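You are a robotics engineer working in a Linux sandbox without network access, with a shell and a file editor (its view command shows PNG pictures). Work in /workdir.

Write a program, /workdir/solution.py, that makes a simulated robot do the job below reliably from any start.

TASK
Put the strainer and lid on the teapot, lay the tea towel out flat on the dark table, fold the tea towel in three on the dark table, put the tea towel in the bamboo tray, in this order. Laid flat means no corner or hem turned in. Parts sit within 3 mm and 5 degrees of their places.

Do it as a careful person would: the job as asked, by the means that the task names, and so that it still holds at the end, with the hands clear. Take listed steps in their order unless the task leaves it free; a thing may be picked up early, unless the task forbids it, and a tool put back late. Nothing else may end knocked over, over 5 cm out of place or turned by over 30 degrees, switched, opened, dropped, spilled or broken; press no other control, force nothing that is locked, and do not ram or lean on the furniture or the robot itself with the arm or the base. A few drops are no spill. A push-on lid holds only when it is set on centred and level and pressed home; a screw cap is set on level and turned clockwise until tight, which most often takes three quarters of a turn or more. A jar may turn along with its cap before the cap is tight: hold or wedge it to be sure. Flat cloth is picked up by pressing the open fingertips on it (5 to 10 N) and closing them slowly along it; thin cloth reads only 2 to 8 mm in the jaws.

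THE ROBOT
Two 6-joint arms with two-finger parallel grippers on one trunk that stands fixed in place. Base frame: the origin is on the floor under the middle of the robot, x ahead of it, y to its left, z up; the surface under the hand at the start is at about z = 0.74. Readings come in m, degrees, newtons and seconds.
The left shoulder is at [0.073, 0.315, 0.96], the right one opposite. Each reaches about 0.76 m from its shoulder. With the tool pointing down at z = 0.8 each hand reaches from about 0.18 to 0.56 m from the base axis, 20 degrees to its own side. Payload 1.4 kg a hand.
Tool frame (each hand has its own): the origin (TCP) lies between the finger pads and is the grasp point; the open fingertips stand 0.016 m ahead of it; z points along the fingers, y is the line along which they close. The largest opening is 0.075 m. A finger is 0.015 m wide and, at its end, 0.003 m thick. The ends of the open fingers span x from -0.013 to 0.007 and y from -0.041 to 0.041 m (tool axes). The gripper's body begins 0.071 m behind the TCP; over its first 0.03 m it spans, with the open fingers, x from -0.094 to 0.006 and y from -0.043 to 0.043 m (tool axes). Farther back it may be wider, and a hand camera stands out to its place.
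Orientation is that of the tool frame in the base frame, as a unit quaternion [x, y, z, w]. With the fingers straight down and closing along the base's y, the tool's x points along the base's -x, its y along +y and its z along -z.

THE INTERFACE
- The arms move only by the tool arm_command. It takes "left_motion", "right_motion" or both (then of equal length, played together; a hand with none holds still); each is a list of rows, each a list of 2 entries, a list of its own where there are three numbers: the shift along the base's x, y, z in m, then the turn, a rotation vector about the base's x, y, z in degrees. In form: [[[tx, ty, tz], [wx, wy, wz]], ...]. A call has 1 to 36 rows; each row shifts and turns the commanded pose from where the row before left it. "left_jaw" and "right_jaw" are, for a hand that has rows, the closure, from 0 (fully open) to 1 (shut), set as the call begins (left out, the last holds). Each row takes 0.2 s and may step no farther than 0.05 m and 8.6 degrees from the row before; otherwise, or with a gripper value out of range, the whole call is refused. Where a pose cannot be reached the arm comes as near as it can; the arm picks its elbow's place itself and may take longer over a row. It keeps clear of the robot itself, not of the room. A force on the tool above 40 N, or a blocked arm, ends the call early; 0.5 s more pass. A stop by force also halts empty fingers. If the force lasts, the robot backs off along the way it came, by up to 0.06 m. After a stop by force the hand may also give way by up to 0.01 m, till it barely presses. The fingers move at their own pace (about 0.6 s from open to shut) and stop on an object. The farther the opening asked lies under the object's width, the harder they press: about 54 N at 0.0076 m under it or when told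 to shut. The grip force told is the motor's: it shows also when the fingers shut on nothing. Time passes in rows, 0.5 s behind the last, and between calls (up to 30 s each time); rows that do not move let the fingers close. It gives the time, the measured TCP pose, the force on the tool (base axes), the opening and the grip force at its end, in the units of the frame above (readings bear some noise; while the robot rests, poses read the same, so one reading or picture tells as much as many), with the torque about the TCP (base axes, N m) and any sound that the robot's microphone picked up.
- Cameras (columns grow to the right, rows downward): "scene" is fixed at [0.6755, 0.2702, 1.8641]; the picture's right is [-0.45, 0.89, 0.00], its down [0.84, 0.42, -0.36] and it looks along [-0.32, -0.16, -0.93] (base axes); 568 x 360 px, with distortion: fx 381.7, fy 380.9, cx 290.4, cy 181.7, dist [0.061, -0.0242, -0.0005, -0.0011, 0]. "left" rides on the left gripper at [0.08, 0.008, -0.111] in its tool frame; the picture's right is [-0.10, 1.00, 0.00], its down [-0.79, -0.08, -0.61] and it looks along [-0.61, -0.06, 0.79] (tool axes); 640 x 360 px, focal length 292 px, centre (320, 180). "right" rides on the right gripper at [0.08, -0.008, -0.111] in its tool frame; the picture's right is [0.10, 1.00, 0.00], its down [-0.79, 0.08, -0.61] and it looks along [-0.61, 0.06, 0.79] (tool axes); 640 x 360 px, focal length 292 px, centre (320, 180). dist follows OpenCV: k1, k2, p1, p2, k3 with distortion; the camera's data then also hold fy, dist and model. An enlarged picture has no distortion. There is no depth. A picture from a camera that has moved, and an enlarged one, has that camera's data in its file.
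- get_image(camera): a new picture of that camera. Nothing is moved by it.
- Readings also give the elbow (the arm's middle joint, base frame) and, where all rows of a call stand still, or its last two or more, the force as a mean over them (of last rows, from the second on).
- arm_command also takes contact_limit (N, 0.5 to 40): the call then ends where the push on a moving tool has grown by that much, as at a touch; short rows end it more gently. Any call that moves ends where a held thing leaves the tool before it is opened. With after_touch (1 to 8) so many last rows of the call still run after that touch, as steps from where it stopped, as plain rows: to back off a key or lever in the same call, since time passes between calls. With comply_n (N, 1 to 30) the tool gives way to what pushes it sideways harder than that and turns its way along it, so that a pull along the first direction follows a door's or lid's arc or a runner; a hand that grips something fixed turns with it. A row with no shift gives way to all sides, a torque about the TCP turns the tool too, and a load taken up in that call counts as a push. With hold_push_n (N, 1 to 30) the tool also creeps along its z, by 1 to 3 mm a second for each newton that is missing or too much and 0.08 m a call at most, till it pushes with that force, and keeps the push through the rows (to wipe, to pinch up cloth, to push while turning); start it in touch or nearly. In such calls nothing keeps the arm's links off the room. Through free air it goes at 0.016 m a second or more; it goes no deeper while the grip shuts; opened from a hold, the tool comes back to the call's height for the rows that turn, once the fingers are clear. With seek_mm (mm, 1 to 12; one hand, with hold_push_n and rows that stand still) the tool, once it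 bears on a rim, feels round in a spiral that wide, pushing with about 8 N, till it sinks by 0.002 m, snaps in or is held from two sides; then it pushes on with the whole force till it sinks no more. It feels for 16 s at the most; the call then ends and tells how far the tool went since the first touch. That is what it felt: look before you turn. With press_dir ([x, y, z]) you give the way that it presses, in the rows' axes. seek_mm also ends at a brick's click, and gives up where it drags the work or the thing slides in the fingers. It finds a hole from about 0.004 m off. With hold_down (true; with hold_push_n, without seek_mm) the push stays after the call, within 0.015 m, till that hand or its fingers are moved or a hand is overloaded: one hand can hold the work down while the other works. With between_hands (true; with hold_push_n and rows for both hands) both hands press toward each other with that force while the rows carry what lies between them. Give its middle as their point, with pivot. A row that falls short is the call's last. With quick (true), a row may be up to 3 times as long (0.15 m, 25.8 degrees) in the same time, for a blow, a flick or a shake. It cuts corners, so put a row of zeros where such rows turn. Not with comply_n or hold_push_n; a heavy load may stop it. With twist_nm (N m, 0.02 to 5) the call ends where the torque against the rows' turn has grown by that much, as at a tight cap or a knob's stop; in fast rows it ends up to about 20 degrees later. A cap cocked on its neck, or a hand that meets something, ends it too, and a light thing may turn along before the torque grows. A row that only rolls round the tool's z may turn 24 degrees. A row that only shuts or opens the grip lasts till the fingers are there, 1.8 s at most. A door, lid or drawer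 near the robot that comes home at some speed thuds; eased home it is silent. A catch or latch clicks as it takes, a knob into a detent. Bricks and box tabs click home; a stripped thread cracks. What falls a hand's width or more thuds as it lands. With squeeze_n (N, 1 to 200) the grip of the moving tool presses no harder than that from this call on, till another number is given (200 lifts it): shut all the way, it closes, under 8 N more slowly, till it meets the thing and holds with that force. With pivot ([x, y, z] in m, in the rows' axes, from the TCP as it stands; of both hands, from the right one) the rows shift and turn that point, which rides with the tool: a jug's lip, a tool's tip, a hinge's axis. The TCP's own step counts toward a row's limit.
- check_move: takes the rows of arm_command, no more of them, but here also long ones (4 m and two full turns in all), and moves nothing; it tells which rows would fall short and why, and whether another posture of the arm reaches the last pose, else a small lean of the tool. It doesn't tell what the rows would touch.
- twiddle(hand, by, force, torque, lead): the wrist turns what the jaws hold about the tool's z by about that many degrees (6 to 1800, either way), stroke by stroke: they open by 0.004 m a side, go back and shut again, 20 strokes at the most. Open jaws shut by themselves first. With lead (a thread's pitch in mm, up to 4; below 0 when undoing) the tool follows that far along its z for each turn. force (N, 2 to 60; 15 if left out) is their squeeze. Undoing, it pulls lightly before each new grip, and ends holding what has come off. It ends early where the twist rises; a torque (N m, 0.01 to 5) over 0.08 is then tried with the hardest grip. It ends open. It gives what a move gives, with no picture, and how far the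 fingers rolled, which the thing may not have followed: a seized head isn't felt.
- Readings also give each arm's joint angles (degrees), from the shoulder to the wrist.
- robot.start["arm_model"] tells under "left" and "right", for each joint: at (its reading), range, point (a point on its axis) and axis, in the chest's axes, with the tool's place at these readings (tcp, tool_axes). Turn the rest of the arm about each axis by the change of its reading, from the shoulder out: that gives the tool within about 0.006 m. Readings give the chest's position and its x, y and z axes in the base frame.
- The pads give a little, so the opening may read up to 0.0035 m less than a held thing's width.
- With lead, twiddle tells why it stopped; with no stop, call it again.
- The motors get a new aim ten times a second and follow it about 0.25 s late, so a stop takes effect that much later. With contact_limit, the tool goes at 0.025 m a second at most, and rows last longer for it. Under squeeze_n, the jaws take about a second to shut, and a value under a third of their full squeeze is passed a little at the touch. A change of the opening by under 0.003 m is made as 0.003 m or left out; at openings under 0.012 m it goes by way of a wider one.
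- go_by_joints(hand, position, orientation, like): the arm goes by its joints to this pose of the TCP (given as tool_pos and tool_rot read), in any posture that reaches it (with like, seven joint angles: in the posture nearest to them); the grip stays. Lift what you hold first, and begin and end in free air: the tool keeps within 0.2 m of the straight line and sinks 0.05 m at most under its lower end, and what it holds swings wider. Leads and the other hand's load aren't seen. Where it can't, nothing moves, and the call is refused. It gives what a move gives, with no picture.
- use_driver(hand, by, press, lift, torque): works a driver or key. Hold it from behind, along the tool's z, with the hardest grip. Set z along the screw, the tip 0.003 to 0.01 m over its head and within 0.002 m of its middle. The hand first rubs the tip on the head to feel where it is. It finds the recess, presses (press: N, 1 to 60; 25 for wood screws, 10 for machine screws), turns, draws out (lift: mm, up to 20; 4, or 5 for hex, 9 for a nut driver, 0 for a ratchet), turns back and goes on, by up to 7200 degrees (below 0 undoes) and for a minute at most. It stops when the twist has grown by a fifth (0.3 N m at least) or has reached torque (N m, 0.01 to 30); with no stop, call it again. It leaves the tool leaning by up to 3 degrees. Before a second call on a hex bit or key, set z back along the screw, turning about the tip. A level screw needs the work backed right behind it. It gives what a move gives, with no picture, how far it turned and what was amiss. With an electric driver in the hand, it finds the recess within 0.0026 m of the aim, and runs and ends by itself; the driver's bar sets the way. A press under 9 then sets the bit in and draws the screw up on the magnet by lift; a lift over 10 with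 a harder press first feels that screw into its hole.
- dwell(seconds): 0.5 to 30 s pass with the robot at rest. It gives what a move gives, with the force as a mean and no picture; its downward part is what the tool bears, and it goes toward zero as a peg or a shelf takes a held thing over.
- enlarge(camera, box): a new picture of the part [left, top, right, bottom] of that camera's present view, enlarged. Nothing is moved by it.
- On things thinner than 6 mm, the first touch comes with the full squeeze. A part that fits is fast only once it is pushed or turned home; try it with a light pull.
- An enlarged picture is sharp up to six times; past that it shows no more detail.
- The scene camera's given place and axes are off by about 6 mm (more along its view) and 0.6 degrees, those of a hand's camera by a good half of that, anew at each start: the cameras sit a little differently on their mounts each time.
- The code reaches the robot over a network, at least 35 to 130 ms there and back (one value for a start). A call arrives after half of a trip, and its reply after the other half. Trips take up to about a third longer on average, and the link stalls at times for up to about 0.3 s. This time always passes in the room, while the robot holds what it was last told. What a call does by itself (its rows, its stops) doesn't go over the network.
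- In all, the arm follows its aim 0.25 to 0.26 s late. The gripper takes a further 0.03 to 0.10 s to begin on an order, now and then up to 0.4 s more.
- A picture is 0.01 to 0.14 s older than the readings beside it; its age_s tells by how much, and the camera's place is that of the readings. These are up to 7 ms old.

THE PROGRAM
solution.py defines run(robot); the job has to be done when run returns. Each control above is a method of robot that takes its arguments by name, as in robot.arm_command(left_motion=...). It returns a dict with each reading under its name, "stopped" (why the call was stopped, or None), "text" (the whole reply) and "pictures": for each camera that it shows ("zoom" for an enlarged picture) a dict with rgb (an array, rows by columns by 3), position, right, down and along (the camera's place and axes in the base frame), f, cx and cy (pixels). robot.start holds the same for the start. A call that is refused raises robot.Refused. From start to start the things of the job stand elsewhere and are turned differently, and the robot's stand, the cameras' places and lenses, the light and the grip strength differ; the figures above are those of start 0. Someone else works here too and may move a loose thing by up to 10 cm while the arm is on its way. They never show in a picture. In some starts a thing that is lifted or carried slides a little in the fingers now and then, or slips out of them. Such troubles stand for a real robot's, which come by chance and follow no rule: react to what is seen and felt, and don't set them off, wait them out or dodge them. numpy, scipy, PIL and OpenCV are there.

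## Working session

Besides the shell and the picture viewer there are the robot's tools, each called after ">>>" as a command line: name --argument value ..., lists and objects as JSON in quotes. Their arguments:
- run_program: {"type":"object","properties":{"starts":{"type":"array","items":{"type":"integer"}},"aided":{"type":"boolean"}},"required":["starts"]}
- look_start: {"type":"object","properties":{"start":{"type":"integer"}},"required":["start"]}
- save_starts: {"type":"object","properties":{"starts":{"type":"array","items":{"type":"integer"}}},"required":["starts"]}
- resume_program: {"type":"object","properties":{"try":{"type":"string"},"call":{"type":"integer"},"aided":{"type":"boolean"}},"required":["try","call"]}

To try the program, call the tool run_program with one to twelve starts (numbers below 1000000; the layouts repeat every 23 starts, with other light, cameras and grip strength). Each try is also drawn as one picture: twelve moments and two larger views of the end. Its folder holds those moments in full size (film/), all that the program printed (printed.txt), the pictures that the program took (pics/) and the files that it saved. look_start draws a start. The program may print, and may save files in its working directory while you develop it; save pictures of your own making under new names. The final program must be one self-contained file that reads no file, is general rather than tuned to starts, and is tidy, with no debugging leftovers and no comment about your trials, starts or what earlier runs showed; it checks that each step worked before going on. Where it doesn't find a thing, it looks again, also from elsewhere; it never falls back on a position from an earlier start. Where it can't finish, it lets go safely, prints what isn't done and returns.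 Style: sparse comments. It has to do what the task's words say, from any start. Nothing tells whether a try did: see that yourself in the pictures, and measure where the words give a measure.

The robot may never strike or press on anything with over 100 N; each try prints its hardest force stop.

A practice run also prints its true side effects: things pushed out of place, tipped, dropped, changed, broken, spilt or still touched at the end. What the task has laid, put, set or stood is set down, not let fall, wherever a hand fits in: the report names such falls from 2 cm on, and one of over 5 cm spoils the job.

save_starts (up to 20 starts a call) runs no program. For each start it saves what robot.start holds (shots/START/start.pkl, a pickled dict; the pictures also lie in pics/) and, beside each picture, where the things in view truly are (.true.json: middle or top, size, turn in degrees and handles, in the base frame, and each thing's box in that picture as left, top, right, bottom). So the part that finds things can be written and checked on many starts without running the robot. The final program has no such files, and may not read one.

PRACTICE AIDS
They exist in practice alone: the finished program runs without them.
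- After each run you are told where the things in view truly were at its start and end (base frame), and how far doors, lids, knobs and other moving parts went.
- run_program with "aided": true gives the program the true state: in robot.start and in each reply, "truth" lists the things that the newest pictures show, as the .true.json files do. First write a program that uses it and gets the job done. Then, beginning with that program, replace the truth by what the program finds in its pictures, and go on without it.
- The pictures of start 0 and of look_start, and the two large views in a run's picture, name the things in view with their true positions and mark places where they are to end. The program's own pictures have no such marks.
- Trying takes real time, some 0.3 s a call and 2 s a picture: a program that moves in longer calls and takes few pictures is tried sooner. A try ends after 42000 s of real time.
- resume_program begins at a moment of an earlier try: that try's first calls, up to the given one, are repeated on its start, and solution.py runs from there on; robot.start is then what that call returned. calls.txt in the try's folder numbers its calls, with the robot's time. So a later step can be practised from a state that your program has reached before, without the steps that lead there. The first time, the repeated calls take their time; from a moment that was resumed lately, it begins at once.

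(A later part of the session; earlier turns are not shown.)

```bash
cd /workdir && sed -n 420,430p src/f_towel.py; cat src/e_shape.py src/z_run.py; cat src/d_room.py
```

```text
                    self.stow(shape)
                elif tried_fold := shape.faults() == [] and self.lies_ready(shape):
                    self.stage = 1
                    self.fold(shape)
                else:
                    self.stage = 0
                    self.open_up(shape)
            except Mishap:
                self.put_down()
        raise Failure("the tea towel has taken too long")


Corner = collections.namedtuple("Corner", "tip inward trust flat")


class Shape:
    """The towel as seen from above: its outline, and the corners that stick out."""

    PERIOD, STRIPE = 0.0424, 0.0175

    def __init__(self, view, grid):
        self.grid = grid
        points = grid.points(TABLE + 0.003)
        colours = Colours(view.rgb, 0.6)
        blue = view.sample(morph(colours.blue, cv2.MORPH_OPEN, 1).astype(np.float32), points) > 0.5
        near = cv2.distanceTransform((~blue).astype(np.uint8), cv2.DIST_L2, 5) * grid.cell < 0.017
        pale = view.sample(white_or_blue(colours).astype(np.float32), points) > 0.5
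        parts = blobs(morph(morph(near & pale, cv2.MORPH_OPEN, 1), cv2.MORPH_CLOSE, 2))
        self.mask = ndimage.binary_fill_holes(parts[0]) if parts else np.zeros(grid.shape, bool)
        self.area = self.mask.sum() * grid.cell ** 2
        if not parts:
            return
        warm = view.sample(colours.warm, points)
        white, dark = np.percentile(warm[self.mask], [88, 6])
        self.dye = np.clip((white - warm) / (white - dark), 0, 1).astype(np.float32)
        contour = cv2.findContours(self.mask.astype(np.uint8), cv2.RETR_EXTERNAL, cv2.CHAIN_APPROX_NONE)[0][0]
        self.outline = grid.place(contour[:, 0, ::-1])
        self.hull = self.outline[cv2.convexHull(self.outline.astype(np.float32), returnPoints=False)[:, 0]]
        self.cells = grid.place(np.argwhere(self.mask))
        self.middle = self.cells.mean(0)

    def about(self, point, radius):
        return self.cells[norm(self.cells - point) < radius]

    def weave(self, t):
        return np.clip(0.5 + (self.STRIPE / 2 - abs(t % self.PERIOD - self.PERIOD / 2)) / 0.004, 0, 1) / 2

    def likeness(self, tip, inward):
        """How well a free corner of the woven pattern fits near a tip (0 to 1), with its place and bisector."""
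        ab = Grid([-0.0051, -0.0051], [0.035, 0.035], 0.0026).points()[..., :2].reshape(-1, 2) + 0.0012
        inside = ab.min(1) > 0
        dye = self.weave(ab).sum(1)
        weight = np.exp(-norm(ab) / 0.02)
        cover = blur(self.mask, 0.7)

        def misfit(v):
            hems = heading(v[..., 2:4]) * v[..., 4:6, None]
            p = v[..., None, :2] / 1000 + ab @ hems
            seen = self.grid.read(cover, p)
            wrong = np.where(inside, seen * (2 * (self.grid.read(self.dye, p) - dye)) ** 2 + (1 - seen) ** 2, seen ** 2)
            warp = ((v[..., 3] - v[..., 2] - 90) / 130) ** 2 + 0.5 * ((v[..., 4:6] - 1) ** 2).sum(-1)
            return np.minimum(wrong, 1) @ weight / weight.sum() + warp

        best = np.r_[tip * 1000, bearing(inward) - 45, bearing(inward) + 45, 1, 1]
        spread = np.array([3, 3, 18, 18, 0.08, 0.08])
        draw = np.random.default_rng(0)
        for _ in range(9):
            trials = best + draw.normal(size=(150, 6)) * spread
            elite = trials[np.argsort(misfit(trials))[:12]]
            best, spread = elite.mean(0), 0.5 * elite.std(0) + 0.45 * spread
        return 1 - float(misfit(best)), best[:2] / 1000, heading(best[2:4].mean())

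    def share(self, radius):
        """For each point of the outline, the part of a disc about it that is cloth."""
        kernel = disc(int(radius / self.grid.cell)).astype(np.float32)
        return self.grid.read(cv2.filter2D(self.mask.astype(np.float32), -1, kernel / kernel.sum()), self.outline)

    def corners(self):
        """Points that stick out, each with the way into the cloth and the chance that it is a true corner."""
        wide, close = self.share(0.016), self.share(0.006)
        found = []
        for k in np.argsort(wide):
            tip = self.outline[k]
            around = norm(self.outline - tip) < 0.008
            if wide[k] > 0.43 or wide[k] > wide[around].min() or any(norm(tip - c.tip) < 0.016 for c in found):
                continue
            inward = unit(self.about(tip, 0.03).mean(0) - tip)
            like, place, bisector = self.likeness(tip, inward)
            like -= 0.6 * max(0, close[around].min() - 0.36)
            white = 1 - np.clip(2 * self.grid.read(self.dye, self.about(tip, 0.008)).mean(), 0, 1)
            narrow = np.clip((0.3 - len(self.about(tip, 0.04)) * self.grid.cell ** 2 / (np.pi * 0.04 ** 2)) / 0.15, 0, 1)
            trust = max(np.clip((like - 0.78) / 0.18, 0, 1), 0.1 + (0.2 + 0.45 * white) * narrow)
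            found.append(Corner(place, bisector, trust, True) if like > 0.9 else Corner(tip, inward, trust, False))
        return found

    def hemmed(self, a, b):
        """Whether one straight hem runs between two corners, of which at least one lies flat."""
        gaps = norm(np.linspace(a.tip, b.tip, 20)[:, None] - self.outline[::2]).min(1)
        along = unit(b.tip - a.tip)
        square = all(abs(abs(c.inward @ along) - 0.7) < 0.2 for c in (a, b) if c.flat)
        return (a.flat or b.flat) and square and gaps.max() < 0.015

    def extreme(self, direction):
        return self.hull[np.argmax(self.hull @ direction)]

    def ends(self, axis):
        """The left and the right corner at the end to which the axis points."""
        return {h: self.extreme(axis + SIDE[h] * left_of(axis) * np.sign(axis[0])) for h in HANDS}

    def box_corners(self):
        axis = self.box()[1]
        ways = [unit(a * axis + b * left_of(axis)) for a in (1, -1) for b in (1, -1)]
        return [Corner(self.extreme(way), -way, 0.6, False) for way in ways]

    def faults(self):
        """For cloth that lies nearly flat, the corners that are turned in; None if it is far from flat."""
        _, _, length, width = self.box()
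        if self.area < 0.112 or not (0.395 < length < 0.445 and 0.28 < width < 0.325):
            return None
        good = [c.tip for c in self.corners() if c.flat]
        faults = [c for c in self.box_corners() if not any(norm(c.tip - tip) < 0.01 for tip in good)]
        return faults if faults or self.area > 0.96 * cv2.contourArea(self.hull.astype(np.float32)) else None

    def box(self):
        """The tightest rectangle round the cloth: middle, long axis, length and width."""
        middle, size, angle = cv2.minAreaRect(self.hull.astype(np.float32))
        axis = heading(angle if size[0] > size[1] else angle + 90)
        return np.array(middle), axis * np.sign(axis[0]), max(size), min(size)


def look_round(rig, room):
    """Surveys the table, with the hands in other places until the teapot and the tray are both seen."""
    for way in range(6):
        rig.rise(way)
        room.survey(rig.look("scene"))
        if room.pot is not None and room.tray is not None:
            return
    raise Failure("the teapot or the tray is not to be seen")


def run(robot):
    rig, room = Rig(robot), Room()
    planner = Planner(rig, room)
    teapot, towel = Teapot(rig, room, planner), Towel(rig, room, planner)
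    try:
        look_round(rig, room)
        rig.calibrate()
        teapot.close()
        towel.finish(1800)
        if not teapot.still_closed():
            teapot.close()
            planner.park()
        print("Done: the teapot is closed and the folded tea towel lies in the tray.")
    except (Failure, Mishap, robot.Refused) as reason:
        with contextlib.suppress(Mishap, robot.Refused):
            teapot.put_down()
            towel.put_down()
        undone = [f"put the {part.name} on the teapot" for part in teapot.PARTS if part.name not in teapot.placed]
        print(f"Stopped: {str(reason) or 'a move went wrong'}. Not done:", "; ".join(undone + list(towel.STEPS[towel.stage:])))


class Room:
    """What stands on the table, as the scene camera shows it."""

    RIM = TABLE + 0.022
    POT_TOP = TABLE + 0.076

    def __init__(self):
        self.near = self.far = self.ends = None
        self.tray = self.pot = None
        self.pot_axis = np.array([1.0, 0.0])
        self.loose, self.parts, self.suspects, self.pot_top = {"strainer", "lid"}, {}, {}, self.POT_TOP
        self.cloth = np.zeros((0, 2))

    def survey(self, view):
        """Finds the table, the tray and the tea things; returns their names."""
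        grid = Grid([0.0, -1.0], [1.1, 1.0], 0.002)
        colours = Colours(view.rgb)

        def flat(image, z):
            return view.sample(image.astype(np.float32), grid.points(z))

        def parts(mask, z, least):
            return blobs(flat(mask, z) > 0.5, least / grid.cell ** 2)

        core = (flat(colours.wood, TABLE) > 0.99) & (abs(grid.points()[..., :2] - [0.53, 0]) < [0.2, 0.45]).all(-1)
        warm, leafy = (np.median(flat(image, TABLE)[core]) for image in (colours.warm, colours.leafy))
        for top in parts(morph(colours.wood & (colours.leafy < leafy + 0.035) | colours.bamboo, cv2.MORPH_OPEN, 2), TABLE, 0.15)[:1]:
            near, far, ys = (grid.low[k] + grid.cell * np.nonzero(top.sum(1 - k) > share * top.sum(1 - k).max())[0]
                             for k, share in ((0, 0.55), (0, 0.25), (1, 0.4)))
            self.near, self.far, self.ends = near[0], np.clip(far[-1], near[0] + 0.575, near[0] + 0.6), ys[[0, -1]]
        if self.near is None:
            return []
        seen = {}
        for tray in parts(morph(colours.bamboo, cv2.MORPH_CLOSE, 2), self.RIM - 0.006, 0.07)[:1]:
            middle, size, angle = cv2.minAreaRect(grid.place(np.argwhere(tray)).astype(np.float32))
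            axis = heading(angle if size[0] > size[1] else angle + 90)
            seen["tray"], self.tray = middle, (np.array(middle), axis * np.sign(axis[0]), np.array([max(size), min(size)]) / 2)
        green = morph(colours.leafy > leafy + 0.11, cv2.MORPH_CLOSE, 1) & (colours.warm < warm - 0.12) & (colours.light > 3.2)
        for name, z, radii in (("pot", 0.045, (0.042, 0.065)), ("lid", 0.015, (0.016, 0.036))):
            for blob in parts(green, TABLE + z, 0.001):
                blob = ndimage.binary_fill_holes(morph(blob, cv2.MORPH_CLOSE, 4))
                depth = cv2.distanceTransform(blob.astype(np.uint8), cv2.DIST_L2, 5) * grid.cell
                if name == "lid" and self.pot is not None:
                    depth = depth * (norm(grid.points()[..., :2] - self.pot) > 0.07)
                middle = grid.place(np.argwhere(depth >= 0.85 * depth.max()).mean(0))
                if radii[0] < depth.max() < radii[1] and self.on_table(middle) > -0.01 and name not in seen:
                    seen[name] = middle
                    if name == "pot":
                        spread = grid.place(np.argwhere(blob)) - middle
                        self.pot, self.pot_axis = middle, np.linalg.eigh(spread.T @ spread)[1][:, 1]
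        grey = flat((colours.warm < warm - 0.15) & ~morph(green, cv2.MORPH_OPEN, 1), TABLE + 0.06)
        cloth = flat(morph(colours.blue, cv2.MORPH_OPEN, 1), TABLE + 0.06)
        self.cloth = grid.place(np.argwhere(flat(morph(colours.blue, cv2.MORPH_OPEN, 1), TABLE + 0.01) > 0.5))
        light = flat(np.log(view.rgb.mean(2) + 1), TABLE + 0.06)
        r = norm(np.indices((61, 61)).T - 30) * grid.cell

        def mean(image, low, high):
            ring = np.float32((r > low) & (r < high))
            return cv2.filter2D(image, -1, ring / ring.sum())

        flange = np.clip(mean(light, 0.023, 0.028) - mean(light, 0.014, 0.02), 0, 0.3) / 0.3
        score = mean(grey, 0.01, 0.028) * (0.85 + 0.3 * flange) - 0.3 * mean(grey, 0.033, 0.044) - mean(grey, 0.044, 0.06)
        score = (score - 3 * mean(cloth, 0, 0.028)) * (self.on_table(grid.points()) > -0.01)
        self.suspects = {"strainer": [], "lid": [seen["lid"]] if "lid" in seen else []}
        while score.max() > 0.25 and len(self.suspects["strainer"]) < 4:
            place = grid.place(np.unravel_index(score.argmax(), score.shape))
            score[norm(grid.points()[..., :2] - place) < 0.05] = 0
            self.suspects["strainer"].append(place)
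            seen.setdefault("strainer", place)
        self.parts = {name: at(seen[name], TABLE + top) for name, top in (("strainer", 0.06), ("lid", 0.035))
                      if name in seen and name in self.loose}
        return list(seen)

    def lift(self, name):
        self.loose.discard(name)
        self.parts.pop(name, None)

    def on_table(self, p):
        """Level distance inward from the table's nearest edge."""
        return np.min([p[..., 0] - self.near, self.far - p[..., 0], p[..., 1] - self.ends[0], self.ends[1] - p[..., 1]], 0)

    def off_tray(self, p):
        """Level distance from the tray's rim, below zero inside it."""
        middle, axis, half = self.tray
        d = abs((p[..., :2] - middle) @ np.array([axis, left_of(axis)]).T) - half
        return norm(np.maximum(d, 0)) + np.minimum(d.max(-1), 0)

    def solids(self):
        """Upright cylinders (middle, radius, top) round the tea things."""
        pot = [(self.pot, 0.053, self.POT_TOP + 0.005), (self.pot, 0.032, self.pot_top)]
        pot += [(self.pot + s * self.pot_axis * 0.072, 0.025, self.POT_TOP) for s in (1, -1)]
        return pot + [(p[:2], 0.033, p[2]) for p in self.parts.values()]

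    def off_things(self, p):
        return np.min([norm(p[..., :2] - middle) - radius for middle, radius, _ in self.solids()], 0)

    def free(self, p):
        """Level distance from anything on the table, and from its edge."""
        return min(self.on_table(p), self.off_things(p), self.off_tray(p), norm(self.cloth - p[:2]).min(initial=1) - 0.015)

    def clearance(self, p):
        """Distance of points from the table, the wall behind it, the robot's stand and the things."""
        x, y, z = np.moveaxis(p, -1, 0)
        columns = [(norm(p[..., :2] - middle) - radius, top) for middle, radius, top in self.solids()]
        columns += [(abs(self.off_tray(p) + 0.003) - 0.003, self.RIM), (np.maximum(x - 0.13, abs(y) - 0.4), 0.92)]
        gaps = [np.hypot(np.maximum(d, 0), np.maximum(z - top, 0)) + np.minimum(np.maximum(d, z - top), 0)
                for d, top in columns]
        return np.min(gaps + [z - TABLE, self.far - x], 0)


class Planner:
    """Chooses how a hand is turned along a path of its fingertips."""

    BODY = np.array([[x, y, -0.082, 0.012] for x in (-0.085, -0.044, -0.003) for y in (-0.04, 0.04)]
                    + [[-0.02, y, -0.035, 0.012] for y in (-0.025, 0.025)]
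                    + [[0.085, 0, -0.115, 0.025], [0.035, 0, -0.13, 0.015]]
                    + [[-0.044, 0, z, 0.04] for z in (-0.125, -0.175)])
    TRANSIT = 0.93

    def __init__(self, rig, room):
        self.rig, self.room = rig, room
        self.angles = np.array([(yaw, lean) for yaw in range(-180, 180, 5) for lean in (-36, -24, -12, 0, 10, 20, 30, 38)])
        self.level = np.array([tool(yaw, lean) for yaw, lean in self.angles])
        tilts = [turn(tilt * at(heading(side - 90), 0)) for tilt in range(10, 130, 10)
                 for side in (0, 12, -12, 25, -25, 50, -50, 90, -90, 135, -135, 180) if tilt < 100 or abs(side) < 30]
        spins = [turn([0, 0, s * spin]) for spin in (0, 15, 30, 45, 65, 90, 120, 150) for s in (1, -1)][1:]
        self.changes = np.array([tilt @ spin for tilt in [np.eye(3)] + tilts for spin in spins])

    def strain(self, hand, tip, rots, other=None):
        """Joint angles, and a cost that is over one where limits, things or the other hand are in the way."""
        arm = self.rig.arms[hand]
        pos = tip - TIP * rots[..., 2]
        error = self.rig.drift[hand].predict(tip, tool(bearing(tip[:2] - arm.base), 20))[0]
        q, margin = arm.margin(pos - error[3:] / 1000, turn(-error[:3]) @ rots)
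        body = pos[..., None, :] + self.BODY[:, :3] @ np.swapaxes(rots, -1, -2)
        gap = (self.room.clearance(body) - self.BODY[:, 3]).min(-1)
        cost = over(-margin, -9, 7) + over(-gap, -0.018, 0.012) + over(-gap, -0.009, 0.002)
        if other is not None:
            side = (body - (tip + other) / 2) @ unit((tip - other) * [1, 1, 0]) - self.BODY[:, 3]
            apart = self.off_arm(OTHER[hand], other, body) - self.BODY[:, 3]
            cost = cost + over(-side.min(-1), -0.02, 0.012) + over(-side[..., -1], -0.08, 0.012) + over(-apart.min(-1), -0.11, 0.015)
        return q, cost

    def off_arm(self, hand, tip, p):
        """Level distance of points from an arm that reaches to a tip."""
        base = self.rig.arms[hand].base
        line, p = tip[..., :2] - base, p[..., :2] - base
        return norm(p - np.clip(dot(p, line) / dot(line, line), 0, 1)[..., None] * line)

    def grips(self, spots, slack=30.0):
        """Turns for pinches at (place, closing direction, closure), clear of things and of each other; and their cost."""
        rots, total = {}, 0
        for hand, (spot, closing, _) in spots.items():
            other = at(spots[OTHER[hand]][0], TABLE) if len(spots) == 2 else None
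            askew = abs(wrap(2 * (self.angles[:, 0] + 90 - bearing(closing)))) / 2
            (q, low), (_, high) = (self.strain(hand, at(spot, z), self.level, other) for z in (TABLE, TABLE + 0.06))
            fingers = at(spot, 0) + self.level @ [0, 1, 0] * np.linspace(-0.022, 0.022, 5)[:, None, None]
            rim = over(-abs(self.room.off_tray(fingers) + 0.003).min(0), -0.021, 0.003)
            things = over(-self.room.off_things(fingers).min(0), -0.02, 0.004)
            cost = (askew / slack) ** 2 + (self.angles[:, 1] / 45) ** 2 + (q[:, 5] / 200) ** 2 + 2 * (low + high) + rim + things
            rots[hand], total = self.level[cost.argmin()], total + cost.min()
        return rots, total

    def route(self, hand, tips, wishes, others, end=None):
        """Poses through the tips that work the wrist little and keep near the wished turns."""
        best, joints, back = np.zeros(1), self.rig.arms[hand].solve(*self.rig.reading(hand))[0][None], []
        for k, (tip, wish, other) in enumerate(zip(tips, wishes, others)):
            outward = turn([0, 0, bearing(tip[:2] - self.rig.arms[hand].base)])
            rots = end[None] if end is not None and k == len(tips) - 1 else outward @ self.changes @ outward.T @ wish
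            q, cost = self.strain(hand, tip, rots, other)
            cost = 4 * cost + 0.5 * (3 - np.einsum("nij,ij->n", rots, wish))
            keep = np.argsort(cost)[:500]
            total = best[:, None] + (((joints[:, None] - q[keep]) / 45) ** 2).sum(-1) + cost[keep]
            best, joints = total.min(0), q[keep]
            back.append((rots[keep], total.argmin(0)))
        path, k = [], best.argmin()
        for tip, (rots, previous) in zip(tips[::-1], back[::-1]):
            path.append((tip - TIP * rots[k][:, 2], rots[k]))
            k = previous[k]
        return path[::-1]

    def paths(self, tips, ends, exact=False):
        """Poses that take the fingertips through their points while the hands turn toward the given ends."""
        tips = {h: np.r_[[self.rig.tip(h)], points] for h, points in tips.items()}
        legs = np.max([norm(np.diff(points, axis=0)) for points in tips.values()], 0)
        knots = np.concatenate([k + np.arange(1, n + 1) / n for k, n in enumerate(np.ceil(legs / 0.09 + 1e-6))])
        share = np.interp(knots, range(len(legs) + 1), np.r_[0, np.cumsum(legs + 1e-6)])
        tips = {h: np.stack([np.interp(knots, range(len(points)), c) for c in points.T], 1) for h, points in tips.items()}
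        paths = {}
        for h, points in tips.items():
            start = self.rig.rot(h)
            change = turn_of(ends[h] @ start.T)
            wishes = [turn(change * s) @ start for s in share / share[-1]]
            paths[h] = self.route(h, points, wishes, tips.get(OTHER[h], [None] * len(points)), ends[h] if exact else None)
        return paths

    def follow(self, tips, ends, exact=False, **options):
        return self.rig.move(self.paths(tips, ends, exact), **options)

    def travel(self, goals, **options):
        """Brings hands over the things on the table to poses given as (fingertips, turn); False if one doesn't get there."""
        tips = {}
        for h, (tip, _) in goals.items():
            here = self.rig.tip(h)
            far = norm(tip[:2] - here[:2]) > 0.03
            tips[h] = [at(p, max(p[2], self.TRANSIT)) if far else p for p in (here, tip)] + [tip]
        self.follow(tips, {h: rot for h, (_, rot) in goals.items()}, exact=True, **options)
        self.rig.settle(goals)
        return all(norm(self.rig.tip(h) - tip) < 0.035 for h, (tip, _) in goals.items())

    def park(self, hands=HANDS, way=0):
        """Takes hands out of the scene camera's way, to one of several places."""
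        goals = {h: self.rig.polar(h, *Rig.ASIDE[way % 3], 0.97) for h in hands}
        goals = {h: goal for h, goal in goals.items() if norm(goal[0] - self.rig.tip(h)) > 0.04}
        if goals:
            self.travel(goals)
```

```bash
cd /workdir && cat src/a_base.py src/c_rig.py
```

```text
"""Closes the teapot, then spreads, folds and stows the tea towel."""
import collections
import contextlib
import copy
import itertools

import cv2
import numpy as np
from scipy import linalg, ndimage, optimize
from scipy.spatial.transform import Rotation, Slerp

HANDS = ("left", "right")
OTHER = {"left": "right", "right": "left"}
SIDE = {"left": 1, "right": -1}
UP = np.array([0.0, 0.0, 1.0])
TIP = 0.016
TABLE = 0.74


class Failure(Exception):
    """A step can't be finished."""


class Mishap(Exception):
    """A move went wrong; the step can be tried again."""


def unit(v):
    v = np.asarray(v, float)
    return v / (np.linalg.norm(v, axis=-1, keepdims=True) + 1e-12)


def norm(v):
    return np.linalg.norm(v, axis=-1)


def dot(a, b):
    return (a * b).sum(-1)


def left_of(v):
    return np.stack([-v[..., 1], v[..., 0]], -1)


def at(xy, z):
    return np.array([xy[0], xy[1], z], float)


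def heading(deg):
    return np.stack([np.cos(np.radians(deg)), np.sin(np.radians(deg))], -1)


def bearing(v):
    return float(np.degrees(np.arctan2(v[1], v[0])))


def over(value, limit, scale):
    """A cost that is zero up to the limit and one a scale beyond it."""
    return (np.maximum(0, (value - limit) / scale)) ** 2


def wrap(deg):
    return (deg + 180.0) % 360.0 - 180.0


def turn(rotvec_deg):
    return Rotation.from_rotvec(rotvec_deg, degrees=True).as_matrix()


def turn_of(matrix):
    return Rotation.from_matrix(matrix).as_rotvec(degrees=True)


def tool(yaw=0.0, lean=0.0, roll=0.0):
    """Fingers down, leaning toward the heading yaw, closing across it."""
    return turn([0, 0, yaw]) @ turn([0, 180 - lean, 0]) @ turn([roll, 0, 0])


def tilted(tilt, yaw):
    return at(np.sin(np.radians(tilt)) * heading(yaw), np.cos(np.radians(tilt)))


class View:
    """A picture and the pinhole camera that took it."""

    def __init__(self, pic):
        self.rgb = np.ascontiguousarray(pic["rgb"], np.uint8)
        self.pos = np.array(pic["position"], float)
        u, _, vt = np.linalg.svd(np.column_stack([pic["right"], pic["down"], pic["along"]]))
        self.rot = u @ vt
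        self.f = np.array([pic["f"], pic.get("fy", pic["f"])], float)
        self.c = np.array([pic["cx"], pic["cy"]], float) - 0.5
        if "dist" in pic:
            k = np.array([[self.f[0], 0, self.c[0]], [0, self.f[1], self.c[1]], [0, 0, 1]])
            self.rgb = cv2.undistort(self.rgb, k, np.array(pic["dist"], float))

    def pixel(self, p):
        q = (np.asarray(p, float) - self.pos) @ self.rot
        return q[..., :2] / np.maximum(q[..., 2:], 1e-3) * self.f + self.c

    def ray(self, px):
        q = (np.asarray(px, float) - self.c) / self.f
        return np.concatenate([q, np.ones_like(q[..., :1])], -1) @ self.rot.T

    def point(self, px, z):
        d = self.ray(px)
        return self.pos + d * ((z - self.pos[2]) / np.minimum(d[..., 2], -1e-3))[..., None]

    def sample(self, image, points):
        px = self.pixel(points).astype(np.float32)
        return cv2.remap(image, px[..., 0], px[..., 1], cv2.INTER_LINEAR)

    def moved(self, error, pivot):
        """The same picture from a camera turned (degrees) about pivot and shifted (mm)."""
        view = copy.copy(self)
        r = turn(error[:3])
        view.rot, view.pos = r @ self.rot, pivot + r @ (self.pos - pivot) + error[3:] / 1000
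        return view


class Grid:
    """A level raster on the table; rows run along x, columns along y."""

    def __init__(self, low, high, cell):
        self.low, self.cell = np.array(low, float), cell
        self.shape = tuple(np.round((np.array(high) - self.low) / cell).astype(int))

    def points(self, z=TABLE):
        xy = self.place(np.indices(self.shape).transpose(1, 2, 0))
        return np.dstack([xy, np.full(self.shape, z)])

    def place(self, index):
        return self.low + np.asarray(index) * self.cell

    def index(self, p):
        return (np.asarray(p)[..., :2] - self.low) / self.cell

    def read(self, image, p):
        u = self.index(p)
        return ndimage.map_coordinates(image, [u[..., 0].ravel(), u[..., 1].ravel()], order=1).reshape(u.shape[:-1])


class Arm:
    """Closed-form kinematics, with the dimensions taken from the robot's arm model."""

    STIFFNESS = np.array([80, 80, 80, 20, 20, 20])

    def __init__(self, model, chest):
        p = np.array(model["point"]) + chest
        axis = np.array(model["axis"])
        axes = np.array(model["tool_axes"]).T
        self.base = p[0, :2]
        self.side = np.sign(axis[0, 2])
        self.shoulder = np.array([norm(p[1, :2] - p[0, :2]), p[1, 2]])
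        self.upper, self.fore = norm(p[3] - p[1]), norm(p[4] - p[3])
        centre = p[5] + axis[5] * ((p[6] - p[5]) @ axis[5])
        self.link = norm(centre - p[4])
        self.wrist = axes.T @ (centre - np.array(model["tcp"]) - chest)
        bend = np.degrees(np.arccos(unit(p[3] - p[1]) @ unit(p[4] - p[3])))
        self.kink = model["at"][3] - bend
        self.range = np.array(model["range"])[[0, 1, 3, 4, 5, 6]]
        self.range[2, 0] = -180

    def solve(self, pos, rot):
        """For one pose or many: joint angles, the joints' axes and places, and the reach to spare."""
        x, y, z = np.moveaxis(rot, -1, 0)
        w = pos + rot @ self.wrist
        out = unit((w - at(self.base, 0)) * [1, 1, 0])
        across = np.cross(UP, out)
        pitch = np.arctan2(dot(z, out), z[..., 2]) % (2 * np.pi)

        def pitched(angle):
            return np.sin(angle)[..., None] * out + np.cos(angle)[..., None] * UP

        shoulder = at(self.base, self.shoulder[1]) + out * self.shoulder[0]
        d = w - self.link * pitched(pitch) - shoulder
        c = np.clip((dot(d, d) - self.upper ** 2 - self.fore ** 2) / (2 * self.upper * self.fore), -1, 1)
        bend = np.arccos(c)
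        lift = np.arctan2(dot(d, out), d[..., 2]) - np.arctan2(self.fore * np.sin(bend), self.upper + self.fore * c)
        hinge = pitched(pitch - np.pi / 2)
        q = np.degrees(np.stack([self.side * np.arctan2(out[..., 1], out[..., 0]), lift, bend, pitch - lift - bend,
                                 np.arccos(np.clip(-dot(z, across), -1, 1)),
                                 np.arctan2(dot(y, hinge), -dot(x, hinge))], -1))
        q[..., 2:4] += [self.kink, -self.kink]
        axes = np.stack([0 * z + UP, across, across, across, hinge, z], -2)
        foot = 0 * w + at(self.base, 0)
        places = np.stack([foot, shoulder, shoulder + self.upper * pitched(lift), shoulder + d, w, w], -2)
        return q, axes, places, self.upper + self.fore - norm(d)

    def margin(self, pos, rot):
        """Joint angles, and the room to the nearest joint limit, full stretch or the trunk; 2 mm count as a degree."""
        q, axes, places, slack = self.solve(pos, rot)
        heel = places[..., 4, :] - 0.08 * axes[..., 4, :] + 0.03 * rot[..., 2]
        front = np.min([pos[..., 0] + 0.05, places[..., 4, 0], heel[..., 0] + 0.08], 0)
        slack = np.minimum(slack, 0.018 + front - np.interp(pos[..., 2], [0.8, 0.88], [0.282, 0.2]))
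        return q, np.minimum(np.minimum(q - self.range[:, 0], self.range[:, 1] - q).min(-1), slack * 500)

    def give(self, pos, rot, force):
        """How far the soft joints let the fingertips yield to a force on them."""
        _, axes, places, _ = self.solve(pos, rot)
        lever = np.cross(axes, pos + TIP * rot[:, 2] - places)
        return lever.T @ (lever @ force / self.STIFFNESS)


class Rig:
    """The robot, with hand poses and hand pictures in the scene camera's frame."""

    FINGERTIPS = np.array([[0.0055, -0.0404, TIP], [0.0055, 0.0404, TIP]])
    ASIDE = (62, 0.27), (72, 0.36), (10, 0.23)

    def __init__(self, robot):
        self.robot = robot
        self.state, self.latest = None, {}
        self.take_in(robot.start)
        chest = np.array(robot.start["chest position"])
        self.arms = {h: Arm(robot.start["arm_model"][h], chest) for h in HANDS}
        self.drift = {h: Drift(self.arms[h]) for h in HANDS}
        self.mount = {h: np.zeros(3) for h in HANDS}
        self.first = {name: (View(pic), self.latest.get(name)) for name, pic in robot.start["pictures"].items()}
        self.gains = {name: balance(view, name in HANDS) for name, (view, _) in self.first.items()}
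        self.ground = Ground()
        self.aim = {h: self.reading(h) for h in HANDS}

    def take_in(self, reply):
        self.state = reply
        for h in HANDS:
            self.latest[h] = np.array(reply[h + "_tool_pos"]), Rotation.from_quat(reply[h + "_tool_rot"]).as_matrix()

    def call(self, name, **args):
        reply = getattr(self.robot, name)(**args)
        if "left_tool_pos" in reply:
            self.take_in(reply)
        return reply

    def reading(self, hand):
        return self.latest[hand]

    def pose(self, hand):
        pos, rot = self.reading(hand)
        error = self.drift[hand].predict(pos, rot)[0]
        return pos + error[3:] / 1000, turn(error[:3]) @ rot

    def pos(self, hand):
        return self.pose(hand)[0]

    def tip(self, hand):
        pos, rot = self.pose(hand)
        return pos + TIP * rot[:, 2]

    def rot(self, hand):
        return self.pose(hand)[1]

    def as_read(self, hand, pos, rot):
        error = self.drift[hand].predict(pos, rot)[0]
        return pos - error[3:] / 1000, turn(-error[:3]) @ rot

    def force(self, hand):
        return np.array(self.state.get(hand + "_mean force") or self.state[hand + "_wrist_force"])

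    def width(self, hand):
        return self.state[hand + "_gripper_width"]

    def picture(self, camera, box=None):
        if box is None:
            view = View(self.call("get_image", camera=camera)["pictures"][camera])
        else:
            view = View(self.call("enlarge", camera=camera, box=[int(round(b)) for b in box])["pictures"]["zoom"])
        view.rgb = np.clip(view.rgb * self.gains[camera] + 0.5, 0, 255).astype(np.uint8)
        if camera in HANDS:
            first, (pos, rot) = self.first[camera]
            change = view.rot @ first.rot.T
            self.latest[camera] = view.pos + change @ (pos - first.pos), change @ rot
            view.pos = view.pos + change @ rot @ self.mount[camera]
        return view

    def placed(self, hand, view):
        pos, rot = self.reading(hand)
        return view.moved(self.drift[hand].predict(pos, rot)[0], pos)

    def look(self, camera, box=None):
        view = self.picture(camera, box)
        return self.placed(camera, view) if camera in HANDS else view

    def close_up(self, camera, points):
        """An enlarged picture that just holds the given points."""
        whole, then = self.first[camera]
        if camera in HANDS:
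            pos, rot = self.pose(camera)
            points = then[0] + ((points - pos) @ rot - self.mount[camera]) @ then[1].T
        px = whole.pixel(points).reshape(-1, 2)
        size = np.array(whole.rgb.shape[1::-1])
        half = size / 2 * np.clip((np.ptp(px, axis=0) / size).max(), 1 / 6, 1)
        middle = np.clip((px.min(0) + px.max(0)) / 2, half, size - half)
        return self.look(camera, np.r_[middle - half, middle + half])

    def learn(self, hand, view, pos, rot):
        mean, spread = self.drift[hand].predict(pos, rot)
        if found := self.ground.locate(view, pos, mean, spread * 2):
            self.drift[hand].add(pos, rot, *found)

    def sight(self, hand):
        """A hand picture that also refines where the hand is."""
        view = self.picture(hand)
        self.learn(hand, view, *self.reading(hand))
        return self.placed(hand, view)

    def fit_mount(self, hand, shots):
        tips = fingertips([view for view, _, _ in shots])
        if tips is None:
            return False
        view, pos, rot = shots[0]

        def residual(shift):
            return np.r_[(view.pixel(pos + (self.FINGERTIPS - shift / 1000) @ rot.T) - tips).ravel(), shift / 4]

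        fit = optimize.least_squares(residual, np.zeros(3))
        if abs(fit.fun).max() > 3:
            return False
        self.mount[hand] = self.mount[hand] + fit.x / 1000
        for view, _, rot in shots:
            view.pos = view.pos + rot @ fit.x / 1000
        return True

    def settle(self, hands=HANDS):
        """For hands at rest in free air: the next move starts from where they have got to."""
        self.aim.update({h: self.reading(h) for h in hands})

    def send(self, rows, jaws=None, **options):
        """Plays rows of any number; returns why they were stopped, if they were."""
        count = len(next(iter(rows.values())))
        for first in range(0, count, 36):
            args = {h + "_motion": [[np.round(t, 5).tolist(), np.round(w, 3).tolist()]
                                    for t, w in r[first:first + 36]] for h, r in rows.items()}
            args.update({h + "_jaw": float(j) for h, j in (jaws or {}).items()})
            reply = self.call("arm_command", **args, **options)
            stopped = reply["stopped"] or ("fell short" if "out of reach" in reply["text"] else None)
            if stopped:
                self.settle(rows)
                return stopped
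            for h, r in rows.items():
                for t, w in r[first:first + 36]:
                    self.aim[h] = self.aim[h][0] + t, turn(w) @ self.aim[h][1]
        return None

    def move(self, paths, step=0.048, swing=8.4, ease=1, jaws=None, **options):
        """Takes each hand through its poses (position, rotation), the hands in step, gaining and losing speed over ease rows."""
        keys = {h: [self.aim[h]] + [self.as_read(h, *pose) for pose in path] for h, path in paths.items()}
        places = {h: np.array([pos for pos, _ in k]) for h, k in keys.items()}
        turns = {h: Rotation.from_matrix([rot for _, rot in k]) for h, k in keys.items()}
        legs = np.max([np.maximum(norm(np.diff(places[h], axis=0)) / step,
                                  np.degrees((turns[h][1:] * turns[h][:-1].inv()).magnitude()) / swing) for h in keys], 0)
        clock = np.r_[0, np.cumsum(legs + 1e-6)]
        pace = np.cumsum(np.convolve(np.ones(int(np.ceil(clock[-1]))), np.ones(ease)))
        ticks = np.r_[0, pace / pace[-1] * clock[-1]]
        rows = {}
        for h in keys:
            spots = np.stack([np.interp(ticks, clock, c) for c in places[h].T], 1)
            rots = Slerp(clock, turns[h])(ticks)
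            rows[h] = list(zip(np.diff(spots, axis=0), (rots[1:] * rots[:-1].inv()).as_rotvec(degrees=True)))
        return self.send(rows, jaws, **options)

    def shift(self, shifts, step=0.02, **options):
        n = max(1, int(np.ceil(max(norm(by) for by in shifts.values()) / step)))
        return self.send({h: [(np.array(by) / n, np.zeros(3))] * n for h, by in shifts.items()}, **options)

    def jaws(self, closure, rows=1, **options):
        return self.send({h: [(np.zeros(3), np.zeros(3))] * rows for h in closure}, closure, **options)

    def polar(self, hand, angle, radius, z, lean=0.0):
        """A pose by its bearing (outward is positive) and distance from the arm's foot."""
        yaw = angle if hand == "left" else -angle
        return at(self.arms[hand].base + radius * heading(yaw), z), tool(yaw, lean)

    def rise(self, way=0):
        """Takes both hands aside, above anything on the table, to one of several places."""
        self.move({h: [self.polar(h, *self.ASIDE[way % 3], 0.98)] for h in HANDS})

    def calibrate(self):
        """Finds each hand camera's place from its fingertips, and each hand's from the table's grain."""
        for x in (0.35, 0.6):
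            for y in (-0.35, 0.0, 0.35):
                self.ground.add(self.close_up("scene", Grid([x - 0.14, y - 0.18], [x + 0.28, y + 0.36], 0.02).points()[:15, :19]))
        shots = {h: [] for h in HANDS}
        for angle, radius, z in ((10, 0.3, 0.97), (-10, 0.36, 0.93), (-25, 0.42, 0.9)):
            self.move({h: [self.polar(h, angle, radius, z)] for h in HANDS}, jaws=dict.fromkeys(HANDS, 0))
            for h in HANDS:
                shots[h].append((self.picture(h), *self.reading(h)))
        for h in HANDS:
            self.fit_mount(h, shots[h])
            for shot in shots[h]:
                self.learn(h, *shot)
```

```bash
cd /workdir
cat t60.py; cat exp/_dev.py; cat exp/e17.py; cat t55.py; cat t40.py; cat t34.py
```

```text
# table of lay_flats in a run, and montage: before | hung | low | after
from sheet import *
def lays(run):
    for d in sorted(glob.glob(f'runs/{run}_start*')):
        s=d.split('start')[1]; log=load(d[5:])['log']; idx=[k for k,e in enumerate(log) if e['tag']=='look']
        for i,k in enumerate(idx):
            if 'lay_flat' in log[k].get('did','') and i+1<len(idx): yield s,i,log[k],log[k+1:idx[i+1]],log[idx[i+1]]
def fit(im,W,H):
    f=min(W/im.shape[1],H/im.shape[0]); im=cv2.resize(im,None,fx=f,fy=f,interpolation=cv2.INTER_AREA); o=np.zeros((H,W,3),np.uint8); o[:im.shape[0],:im.shape[1]]=im[:H,:W]; return o
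if __name__=='__main__':
    want=sys.argv[2:]; rows=[]; W=int(os.environ.get('W',300)); H=int(W*.9)
    for s,i,e,mid,a in lays(sys.argv[1]):
        if not want: print(f'{s}.{i}',e.get('variant'),{h[0]:k for h,k in e['kinds'].items()},e['truth']['lies_open'],'->',a['truth']['lies_open'])
        if f'{s}.{i}' in want:
            ims=[fit(crop(e,W),W,H)]+[fit(bgr(m['v'].rgb),int(W*1.25),H) for m in mid if m['tag'] in os.environ.get('T','~hung ~low handlow').split()]+[fit(crop(dict(a,pick={}),W),W,H)]
            im=np.hstack(ims); cv2.putText(im,f"{s}.{i} {e.get('variant')} {a['truth']['lies_open']}",(3,14),0,0.5,(0,255,255),1); rows.append(im)
    if rows: cv2.imwrite('tmp/m.png',np.vstack(rows))

import time as _time, json as _json, pickle as _pk, builtins as _b
np.set_printoptions(precision=4, suppress=True, linewidth=200)
_T0=_time.time(); _LOG=[]; _RIG=[]
def print(*a,**k):
    with open('log.txt','a') as f: _b.print(*a,**k,file=f)
def truth(rig,name,reply=None):
    for t in (reply or rig.state).get('truth',[]):
        if t['name']==name: return t
def keep(rig,tag,view,**extra):
    _LOG.append(dict(tag=tag,view=dict(view.__dict__),t=rig.state['t'],call=rig.calls,**extra)); return view
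def dump(robot): _pk.dump(dict(log=_LOG,start={k:v for k,v in robot.start.items() if k!='pictures'}),open('log.pkl','wb'))
def rep(rig,tag,hands=HANDS):
    s=rig.state
    print(f"[{tag}] t={s['t']} {(s['stopped'] or '')[:70]}", *[f"| {h[0]}: {rig.tip(h).round(3)} F={rig.force(h).round(0)} w={rig.width(h)*1000:.1f}" for h in hands])
def tow(t):
    if t: print('    truth',np.round(t['own_corners'],3).tolist(),'open',t['lies_open'],'top',t['top_z'])
_call=Rig.call
def _counted(self,name,**a):
    self.calls=getattr(self,'calls',0)+1
    if not _RIG: _RIG.append(self)
    t0=self.state['t']; r=_call(self,name,**a); self.last=r
    if name=='arm_command':
        with open('moves.txt','a') as f:
            hs=[h for h in HANDS if h+'_motion' in a]
            _b.print(self.calls,f"t={r['t']:.0f} n={len(a[hs[0]+'_motion'])}",*[f"| {h[0]} tip={self.tip(h).round(3)} lag={((self.aim[h][0]+np.sum([x[0] for x in a[h+'_motion']],0)-self.reading(h)[0])*1000).round(0)} z={self.rot(h)[:,2].round(1)} F={self.force(h).round(0)} w={self.width(h)*1000:.1f}/{r[h+'_gripper_force']:.0f}" for h in hs],'STOP '+r['stopped'] if r['stopped'] else '',*['!!'+l for l in r['text'].split('\n') if 'out of reach' in l or 'leant' in l or 'thud' in l],file=f)
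    return r
Rig.call=_counted
def _snap(T,tag):
    rig=T.rig; p=np.mean([rig.tip(h) for h in T.grips],0)
    pts=np.array([[p[0]+a,p[1]+b,z] for a in(-.15,.15) for b in(-.22,.22) for z in(TABLE,p[2])])
    keep(rig,'~'+tag,rig.close_up('scene',pts)); rep(rig,tag,list(T.grips))
    if tag in('low','pinched'): hand_pics(T,tag)
Towel.snap=_snap
_look=Towel.look
def _klook(T):
    cu=T.rig.close_up; rig=T.rig
    def f(*a):
        v=cu(*a); keep(rig,'held' if T.grips else 'look',v,truth=truth(rig,'tea towel',rig.last),room={k:v for k,v in T.room.__dict__.items() if k!='cloth'}); return v
    rig.close_up=f
    try: s=_look(T)
    finally: del rig.close_up
    if s:
        fl=s.faults(); print(f"LOOK {sum(e['tag']=='look' for e in _LOG)-1}{'h' if T.grips else ''} t={rig.state['t']:.0f} real={_time.time()-_T0:.0f} call={rig.calls} area={s.area:.3f} box={np.round(s.box()[2:],3)} faults={fl and len(fl)}",'ready' if fl is not None and T.lies_ready(s) else ''); tow(_LOG[-1]['truth'])
    return s
Towel.look=_klook
def _trace(cls,name,after=None,show=lambda r:r):
    f=getattr(cls,name)
    def g(self,*a,**k):
        n=len(_LOG)
        try: r=f(self,*a,**k)
        except Mishap:
            print('  ',name,'MISHAP t',self.rig.state['t']); raise
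        print('  ',name,'->',show(r),'t',self.rig.state['t'])
        if cls is Towel and name not in('choose','stretch','pinch','spread'):
            for e in [e for e in _LOG[:n] if e['tag']=='look'][-1:]: e['did']=e.get('did','')+name+' '
        if after: after(self,r)
        return r
    setattr(cls,name,g)
def _note(T,pick): _LOG[-1]['pick']={h:tuple(c) for h,c in pick.items()}
_trace(Towel,'choose',_note,lambda r:{h[0]:(c.tip.round(2),round(float(c.trust),2),c.flat) for h,c in r.items()})
_trace(Towel,'stretch',show=lambda r:round(r,3))
for _n in ('lay_flat','lay','trail_out','fold','stow','put_down'): _trace(Towel,_n)
_jaws=Rig.jaws
def _kjaws(rig,c,**k):
    z0={h:(rig.tip(h)[2],rig.force(h)[2],np.degrees(np.arccos(-rig.rot(h)[2,2])),rig.width(h)) for h in c}
    r=_jaws(rig,c,**k)
    for h in c:
        if c[h]==1: print('    SHUT',h[0],'z=%.3f F=%.0f lean=%.0f open=%.0f'%(*z0[h][:3],z0[h][3]*1000),'w=%.1f'%(rig.width(h)*1000),getattr(rig,'kind',{}).get(h,''))
    return r
Rig.jaws=_kjaws
_rng=np.random.default_rng(int(_time.time()*1e3)%100000)
def _last(): return ([e for e in _LOG if e['tag']=='look'] or [{}])[-1]
def _variant(T,name,options):
    k=int(_rng.integers(len(options))); _last().setdefault('variant',{})[name]=k; print('    VARIANT',name,k); return options[k]
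Towel.variant=_variant
_press=Towel.press
def _kpress(T,spots,*a):
    T.rig.kind={}
    for h,s in spots.items():
        c=T.corners[h]; kind=(round(float(norm(s[0]-c.tip))*1000),round(float(np.degrees(np.arccos(min(1,abs(s[1]@c.inward)))))),s[2],bool(c.flat))
        T.rig.kind[h]=kind; _last().setdefault('kinds',{}).setdefault(h,[]).append(kind)
    return _press(T,spots,*a)
Towel.press=_kpress
def hand_pics(T,tag):
    for h in T.grips: keep(T.rig,'hand'+tag,T.rig.look(h,[160,90,480,270]),hand=h)
_find=Round.find
def _kfind(self,view,middle,*a,least=0.38,**k):
    r=_find(self,view,middle,*a,least=-1,**k); n=[x for x in ('POT','BELLY','FLANGE','STRAINER','LID','FALLEN_STRAINER','FALLEN_LID') if globals()[x] is self][0]
    print('      find',n,((r.middle-middle)*1000).round(1),np.degrees(r.axis[:2]).round(1),round(r.share,2),'' if r.share>least else 'NONE')
    if _RIG and r.share<least+.05 and sum(e['tag']==n for e in _LOG)<12: keep(_RIG[0],n,view,middle=middle,args=(a,k))
    return r if r.share>least else None
Round.find=_kfind
def tr(rig,tag):
    if 'truth' in rig.robot.start:
        r=rig.call('get_image',camera='scene')
        print('   TEA',tag,'t',rig.state['t'],*[(t['name'][-4:],t['centre'],t['tilt']) for t in r.get('truth',[]) if t['name'] in('teapot','tea strainer','teapot lid')])
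for _n in ('take','align','insert','move_aside','locate','set_upright','put_down','still_closed','check'): _trace(Teapot,_n)
_trace(Teapot,'swing',show=lambda r:(round(r[0],1),r[2][:,2].round(2),r[3].round(2),r[4][:,2].round(2)))
_trace(Teapot,'set_down',lambda K,r:tr(K.rig,'down'))
_poses=Round.poses
def _kposes(self,view,guesses,*a):
    r=_poses(self,view,guesses,*a); print('      poses',[(round(f.share,2),f.middle.round(3),f.axis.round(2)) for f in r[:2]])
    if _RIG and sum(e['tag']=='poses' for e in _LOG)<14: keep(_RIG[0],'poses',view,fits=[tuple(f) for f in r],lid=self is FALLEN_LID,truth=_RIG[0].last.get('truth'))
    return r
Round.poses=_kposes
_trace(Teapot,'put_on',lambda K,r:tr(K.rig,'put'))
_trace(Teapot,'survey',lambda K,r:(print('    ',K.room.parts,K.room.pot),tr(K.rig,'survey')))
_run=run
def guarded(f):
    def run(robot):
        import traceback
        try: f(robot)
        except BaseException: print(traceback.format_exc())
        finally: dump(robot)
    return run
def limit(seconds):
    f=Towel.finish; Towel.finish=lambda T,s:f(T,seconds-T.rig.state['t'])
def go_on(seconds):
    """dev only: bounded teapot time, then the towel anyway"""
    loc=Teapot.locate; cl=Teapot.close
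    def l(K,*a):
        if K.rig.state['t']>seconds and len(K.placed)<2: raise Failure('teapot time')
        return loc(K,*a)
    def c(K):
        try: cl(K)
        except Failure as e:
            print('TEAPOT FAILED',e); K.put_down(); K.rig.jaws({'left':0},squeeze_n=200); K.still_closed=lambda:True
    Teapot.locate=l; Teapot.close=c
limit(400); go_on(230)
_ways=Towel.ways; _order={}
def _w(T,pick,h):
    w=_ways(T,pick,h)
    if pick[h].flat:
        k=_order.setdefault((len(T.done),len(T.missed),h),int(_rng.integers(3))); w=w[k:3]+w[:k]+w[3:]
    return w
Towel.ways=_w
@guarded
def run(robot):
    seed=int(robot.start['pictures']['scene']['position'][0]*1e4)
    if seed%4==0:
        which=('strainer','lid')[seed//4%2]; al=Teapot.align; once=[]
        def drop(K,part,*a):
            if part.name==which and not once:
                once.append(1); rig=K.rig; print('TEST DROP',which)
                rig.shift({'left':at(heading(_rng.uniform(0,360))*(.04 if which=='strainer' else .05),.01)}); rig.jaws({'left':0},rows=2); rig.jaws({'left':1},rows=3)
            return al(K,part,*a)
        Teapot.align=drop
    _run(robot)
# feasibility of set_upright; and nominal costs
from dev import *
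def world(n):
    st=pickle.load(open(f'shots/{n}/start.pkl','rb'))
    class R: pass
    r=R(); r.start=st; rig=Rig(r); room=Room(); room.survey(View(st['pictures']['scene'])); P=Planner(rig,room); return rig,room,P,Teapot(rig,room,P)
if __name__=='__main__':
  for n in range(23):
    rig,room,P,K=world(n)
    if room.pot is None or room.tray is None or len(room.parts)<2: print(n,'unseen'); continue
    nominal=[round(K.turns(p,at(room.parts[p.name],TABLE+p.standing),K.home(p)+.01*(p.name=='lid')*UP)[2],1) for p in K.PARTS]
    part=K.PARTS[0]; p=room.parts['strainer'][:2]; spots=sorted(K.free_spots(part,at(p,.8)),key=lambda s:s[0])[:6]
    print(n,p.round(2),nominal,len(spots),[int(K.swing(part,Fit(1,at(p,.769)+.03*tilted(84.5,h),tilted(84.5,h)),spots)[0]) for h in range(0,360,20)])
# lay_flat kinematics on all layouts
from t12 import *
import io,contextlib
for n in range(23):
    st=pickle.load(open(f'shots/{n}/start.pkl','rb')); start.update(st); start['stopped']=None; start['text']=''
    f=Fake(); f.arms={h:Arm(start['arm_model'][h],np.array(start['chest position'])) for h in HANDS}
    rig=Rig(f); room=Room(); room.survey(View(start['pictures']['scene'])); room.lift('lid'); room.lift('strainer')
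    if room.pot is None or room.tray is None: print(n,'unseen'); continue
    P=Planner(rig,room); T=Towel(rig,room,P); rig.width=lambda h:.002; T.snap=lambda t:log.append((t,[rig.tip(h).round(2) for h in HANDS],rig.rot('left')[:,2].round(1),(rig.rot('left')@T.grips['left'].T@at(was['left'],0)).round(1))); log=[]
    W=[]; ac=f.arm_command
    def g(**a):
        P0={h:(np.array(f.st[h+'_tool_pos']),Rotation.from_quat(f.st[h+'_tool_rot']).as_matrix()) for h in HANDS}
        if 'left_motion' in a and 'right_motion' in a:
            for k in range(len(a['left_motion'])):
                P0={h:(P0[h][0]+a[h+'_motion'][k][0],turn(a[h+'_motion'][k][1])@P0[h][1]) for h in HANDS}
                W.append(norm(np.subtract(*[p+R@f.arms[h].wrist for h,(p,R) in P0.items()])))
        return ac(**a)
    f.arm_command=g
    o=io.StringIO()
    with contextlib.redirect_stdout(o):
        spots,trail=T.flat_plot(.276); was={h:unit([1,-SIDE[h]]) for h in HANDS}
        T.grips=P.grips({h:(spots[h],left_of(was[h]),0) for h in HANDS})[0]; T.variant=lambda n,o:o[int(sys.argv[1])]
        P.travel({h:(at(spots[h],TABLE),T.grips[h]) for h in HANDS}); print('MARK'); W.clear()
        T.stretch=lambda:.276
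        T.corners={h:Corner(spots[h]-.015*was[h],was[h],1,True) for h in HANDS}; T.spread()
    L=o.getvalue().split('MARK')[1].strip().splitlines()
    print(n,'near %.3f'%room.near,'spots',spots['left'].round(3),spots['right'].round(3),round(bearing(trail)),'far',log[0][1][0],log[0][2],'in',log[0][3],'end',log[1][2],'rows',[l.split()[1] for l in L[::2]],'margins',[float(l.split()[-1]) for l in L[:6]],'wrists %.2f'%min(W))
# dry run of the whole program with faked fits and logged towel views
from t12 import *
import os
src=open('solution.py').read().replace("with open('log.txt','a') as f: _b.print(*a,**k,file=f)","_b.print(*a,**k)").replace("'log.pkl'","'tmp/log.pkl'").replace("'moves.txt'","'tmp/moves.txt'")
g={}; exec(compile(src,'solution.py','exec'),g)
st=pickle.load(open(f'shots/{sys.argv[1]}/start.pkl','rb')); start.update(st); start['stopped']=None; start['text']=''; start.pop('truth',0)
class F2(Fake):
    class Refused(Exception): pass
    def arm_command(s,**a):
        import io,contextlib
        o=io.StringIO()
        with contextlib.redirect_stdout(o): r=Fake.arm_command(s,**a)
        for l in o.getvalue().splitlines():
            if float(l.split()[-1])<2: print('   !!',l)
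        for h in HANDS:
            if h+'_jaw' in a: r[h+'_gripper_width']=max(.075*(1-a[h+'_jaw']),.008); r[h+'_gripper_force']=0
        r['t']=r['t']+.2*len(a.get('left_motion') or a['right_motion'])+.6
        return r
f=F2(); f.arms={h:Arm(start['arm_model'][h],np.array(start['chest position'])) for h in HANDS}
g['Rig'].learn=lambda *a,**k:None
def ff(s,v,m,a=UP,*b,**k):
    if s in(g['POT'],g['FLANGE'],g['BELLY'],g['LID'],g['STRAINER']): return g['Fit'](1,m,a)
g['Round'].find=ff
g['Round'].poses=lambda s,v,gs,*a:[g['Fit'](1,*gs[np.random.randint(len(gs))*int(os.environ.get('FALL',0))])]
g['Round'].cover=lambda s,v,f:np.ones(v.rgb.shape[:2],bool)
if os.environ.get('FALL'): g['Room'].parts=property(lambda s:{},lambda s,v:None)
g['Teapot'].holds=lambda s,p:True; g['Rig'].width=lambda s,h:.008 if np.random.rand()<.8 or sys._getframe(1).f_code.co_name!='pinch' else 0
if len(sys.argv)>2: g['Teapot'].place=lambda s,p:s.room.lift(p.name)
pic_=g['Rig'].picture
def pc(rig,c,b=None):
    l=dict(rig.latest); v=pic_(rig,c,b); rig.latest=l; return v
g['Rig'].picture=pc
seq=[('010_start9',i) for i in (0,2,4,6,8,11)]+[('011_start9',i) for i in (17,24)]+[('015_start9',1),('015_start9',9),('015_start9',15),('016_start9',6),('016_start9',13)]
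if len(sys.argv)>2:
    seq=[('011_start9',24),('015_start9',1),('016_start9',6),('016_start9',13),('016_start9',13)]
    g['Shape'].faults=lambda s:[] if s.area>.12 else None; g['Towel'].lies_ready=lambda T,s:True; g['Towel'].folded=lambda T,s,*a:s.area<.045; g['Towel'].stowed=lambda T,s:len(seq)<2
def look(T):
    r,i=seq.pop(0); v=load(r)['log'][i]['v']; t=time.time(); s=g['Shape'](v,Grid([.15,-.65],[.85,.35],.001)); fl=s.faults()
    print('LOOK',r,i,round(s.area,3),np.round(s.box()[2:],3),fl and len(fl),T.folded(s),T.stowed(s),'cpu',round(time.process_time())); g['_LOG'].append(dict(tag='look')); return s
g['Towel'].look=look
g['run'](f)
```

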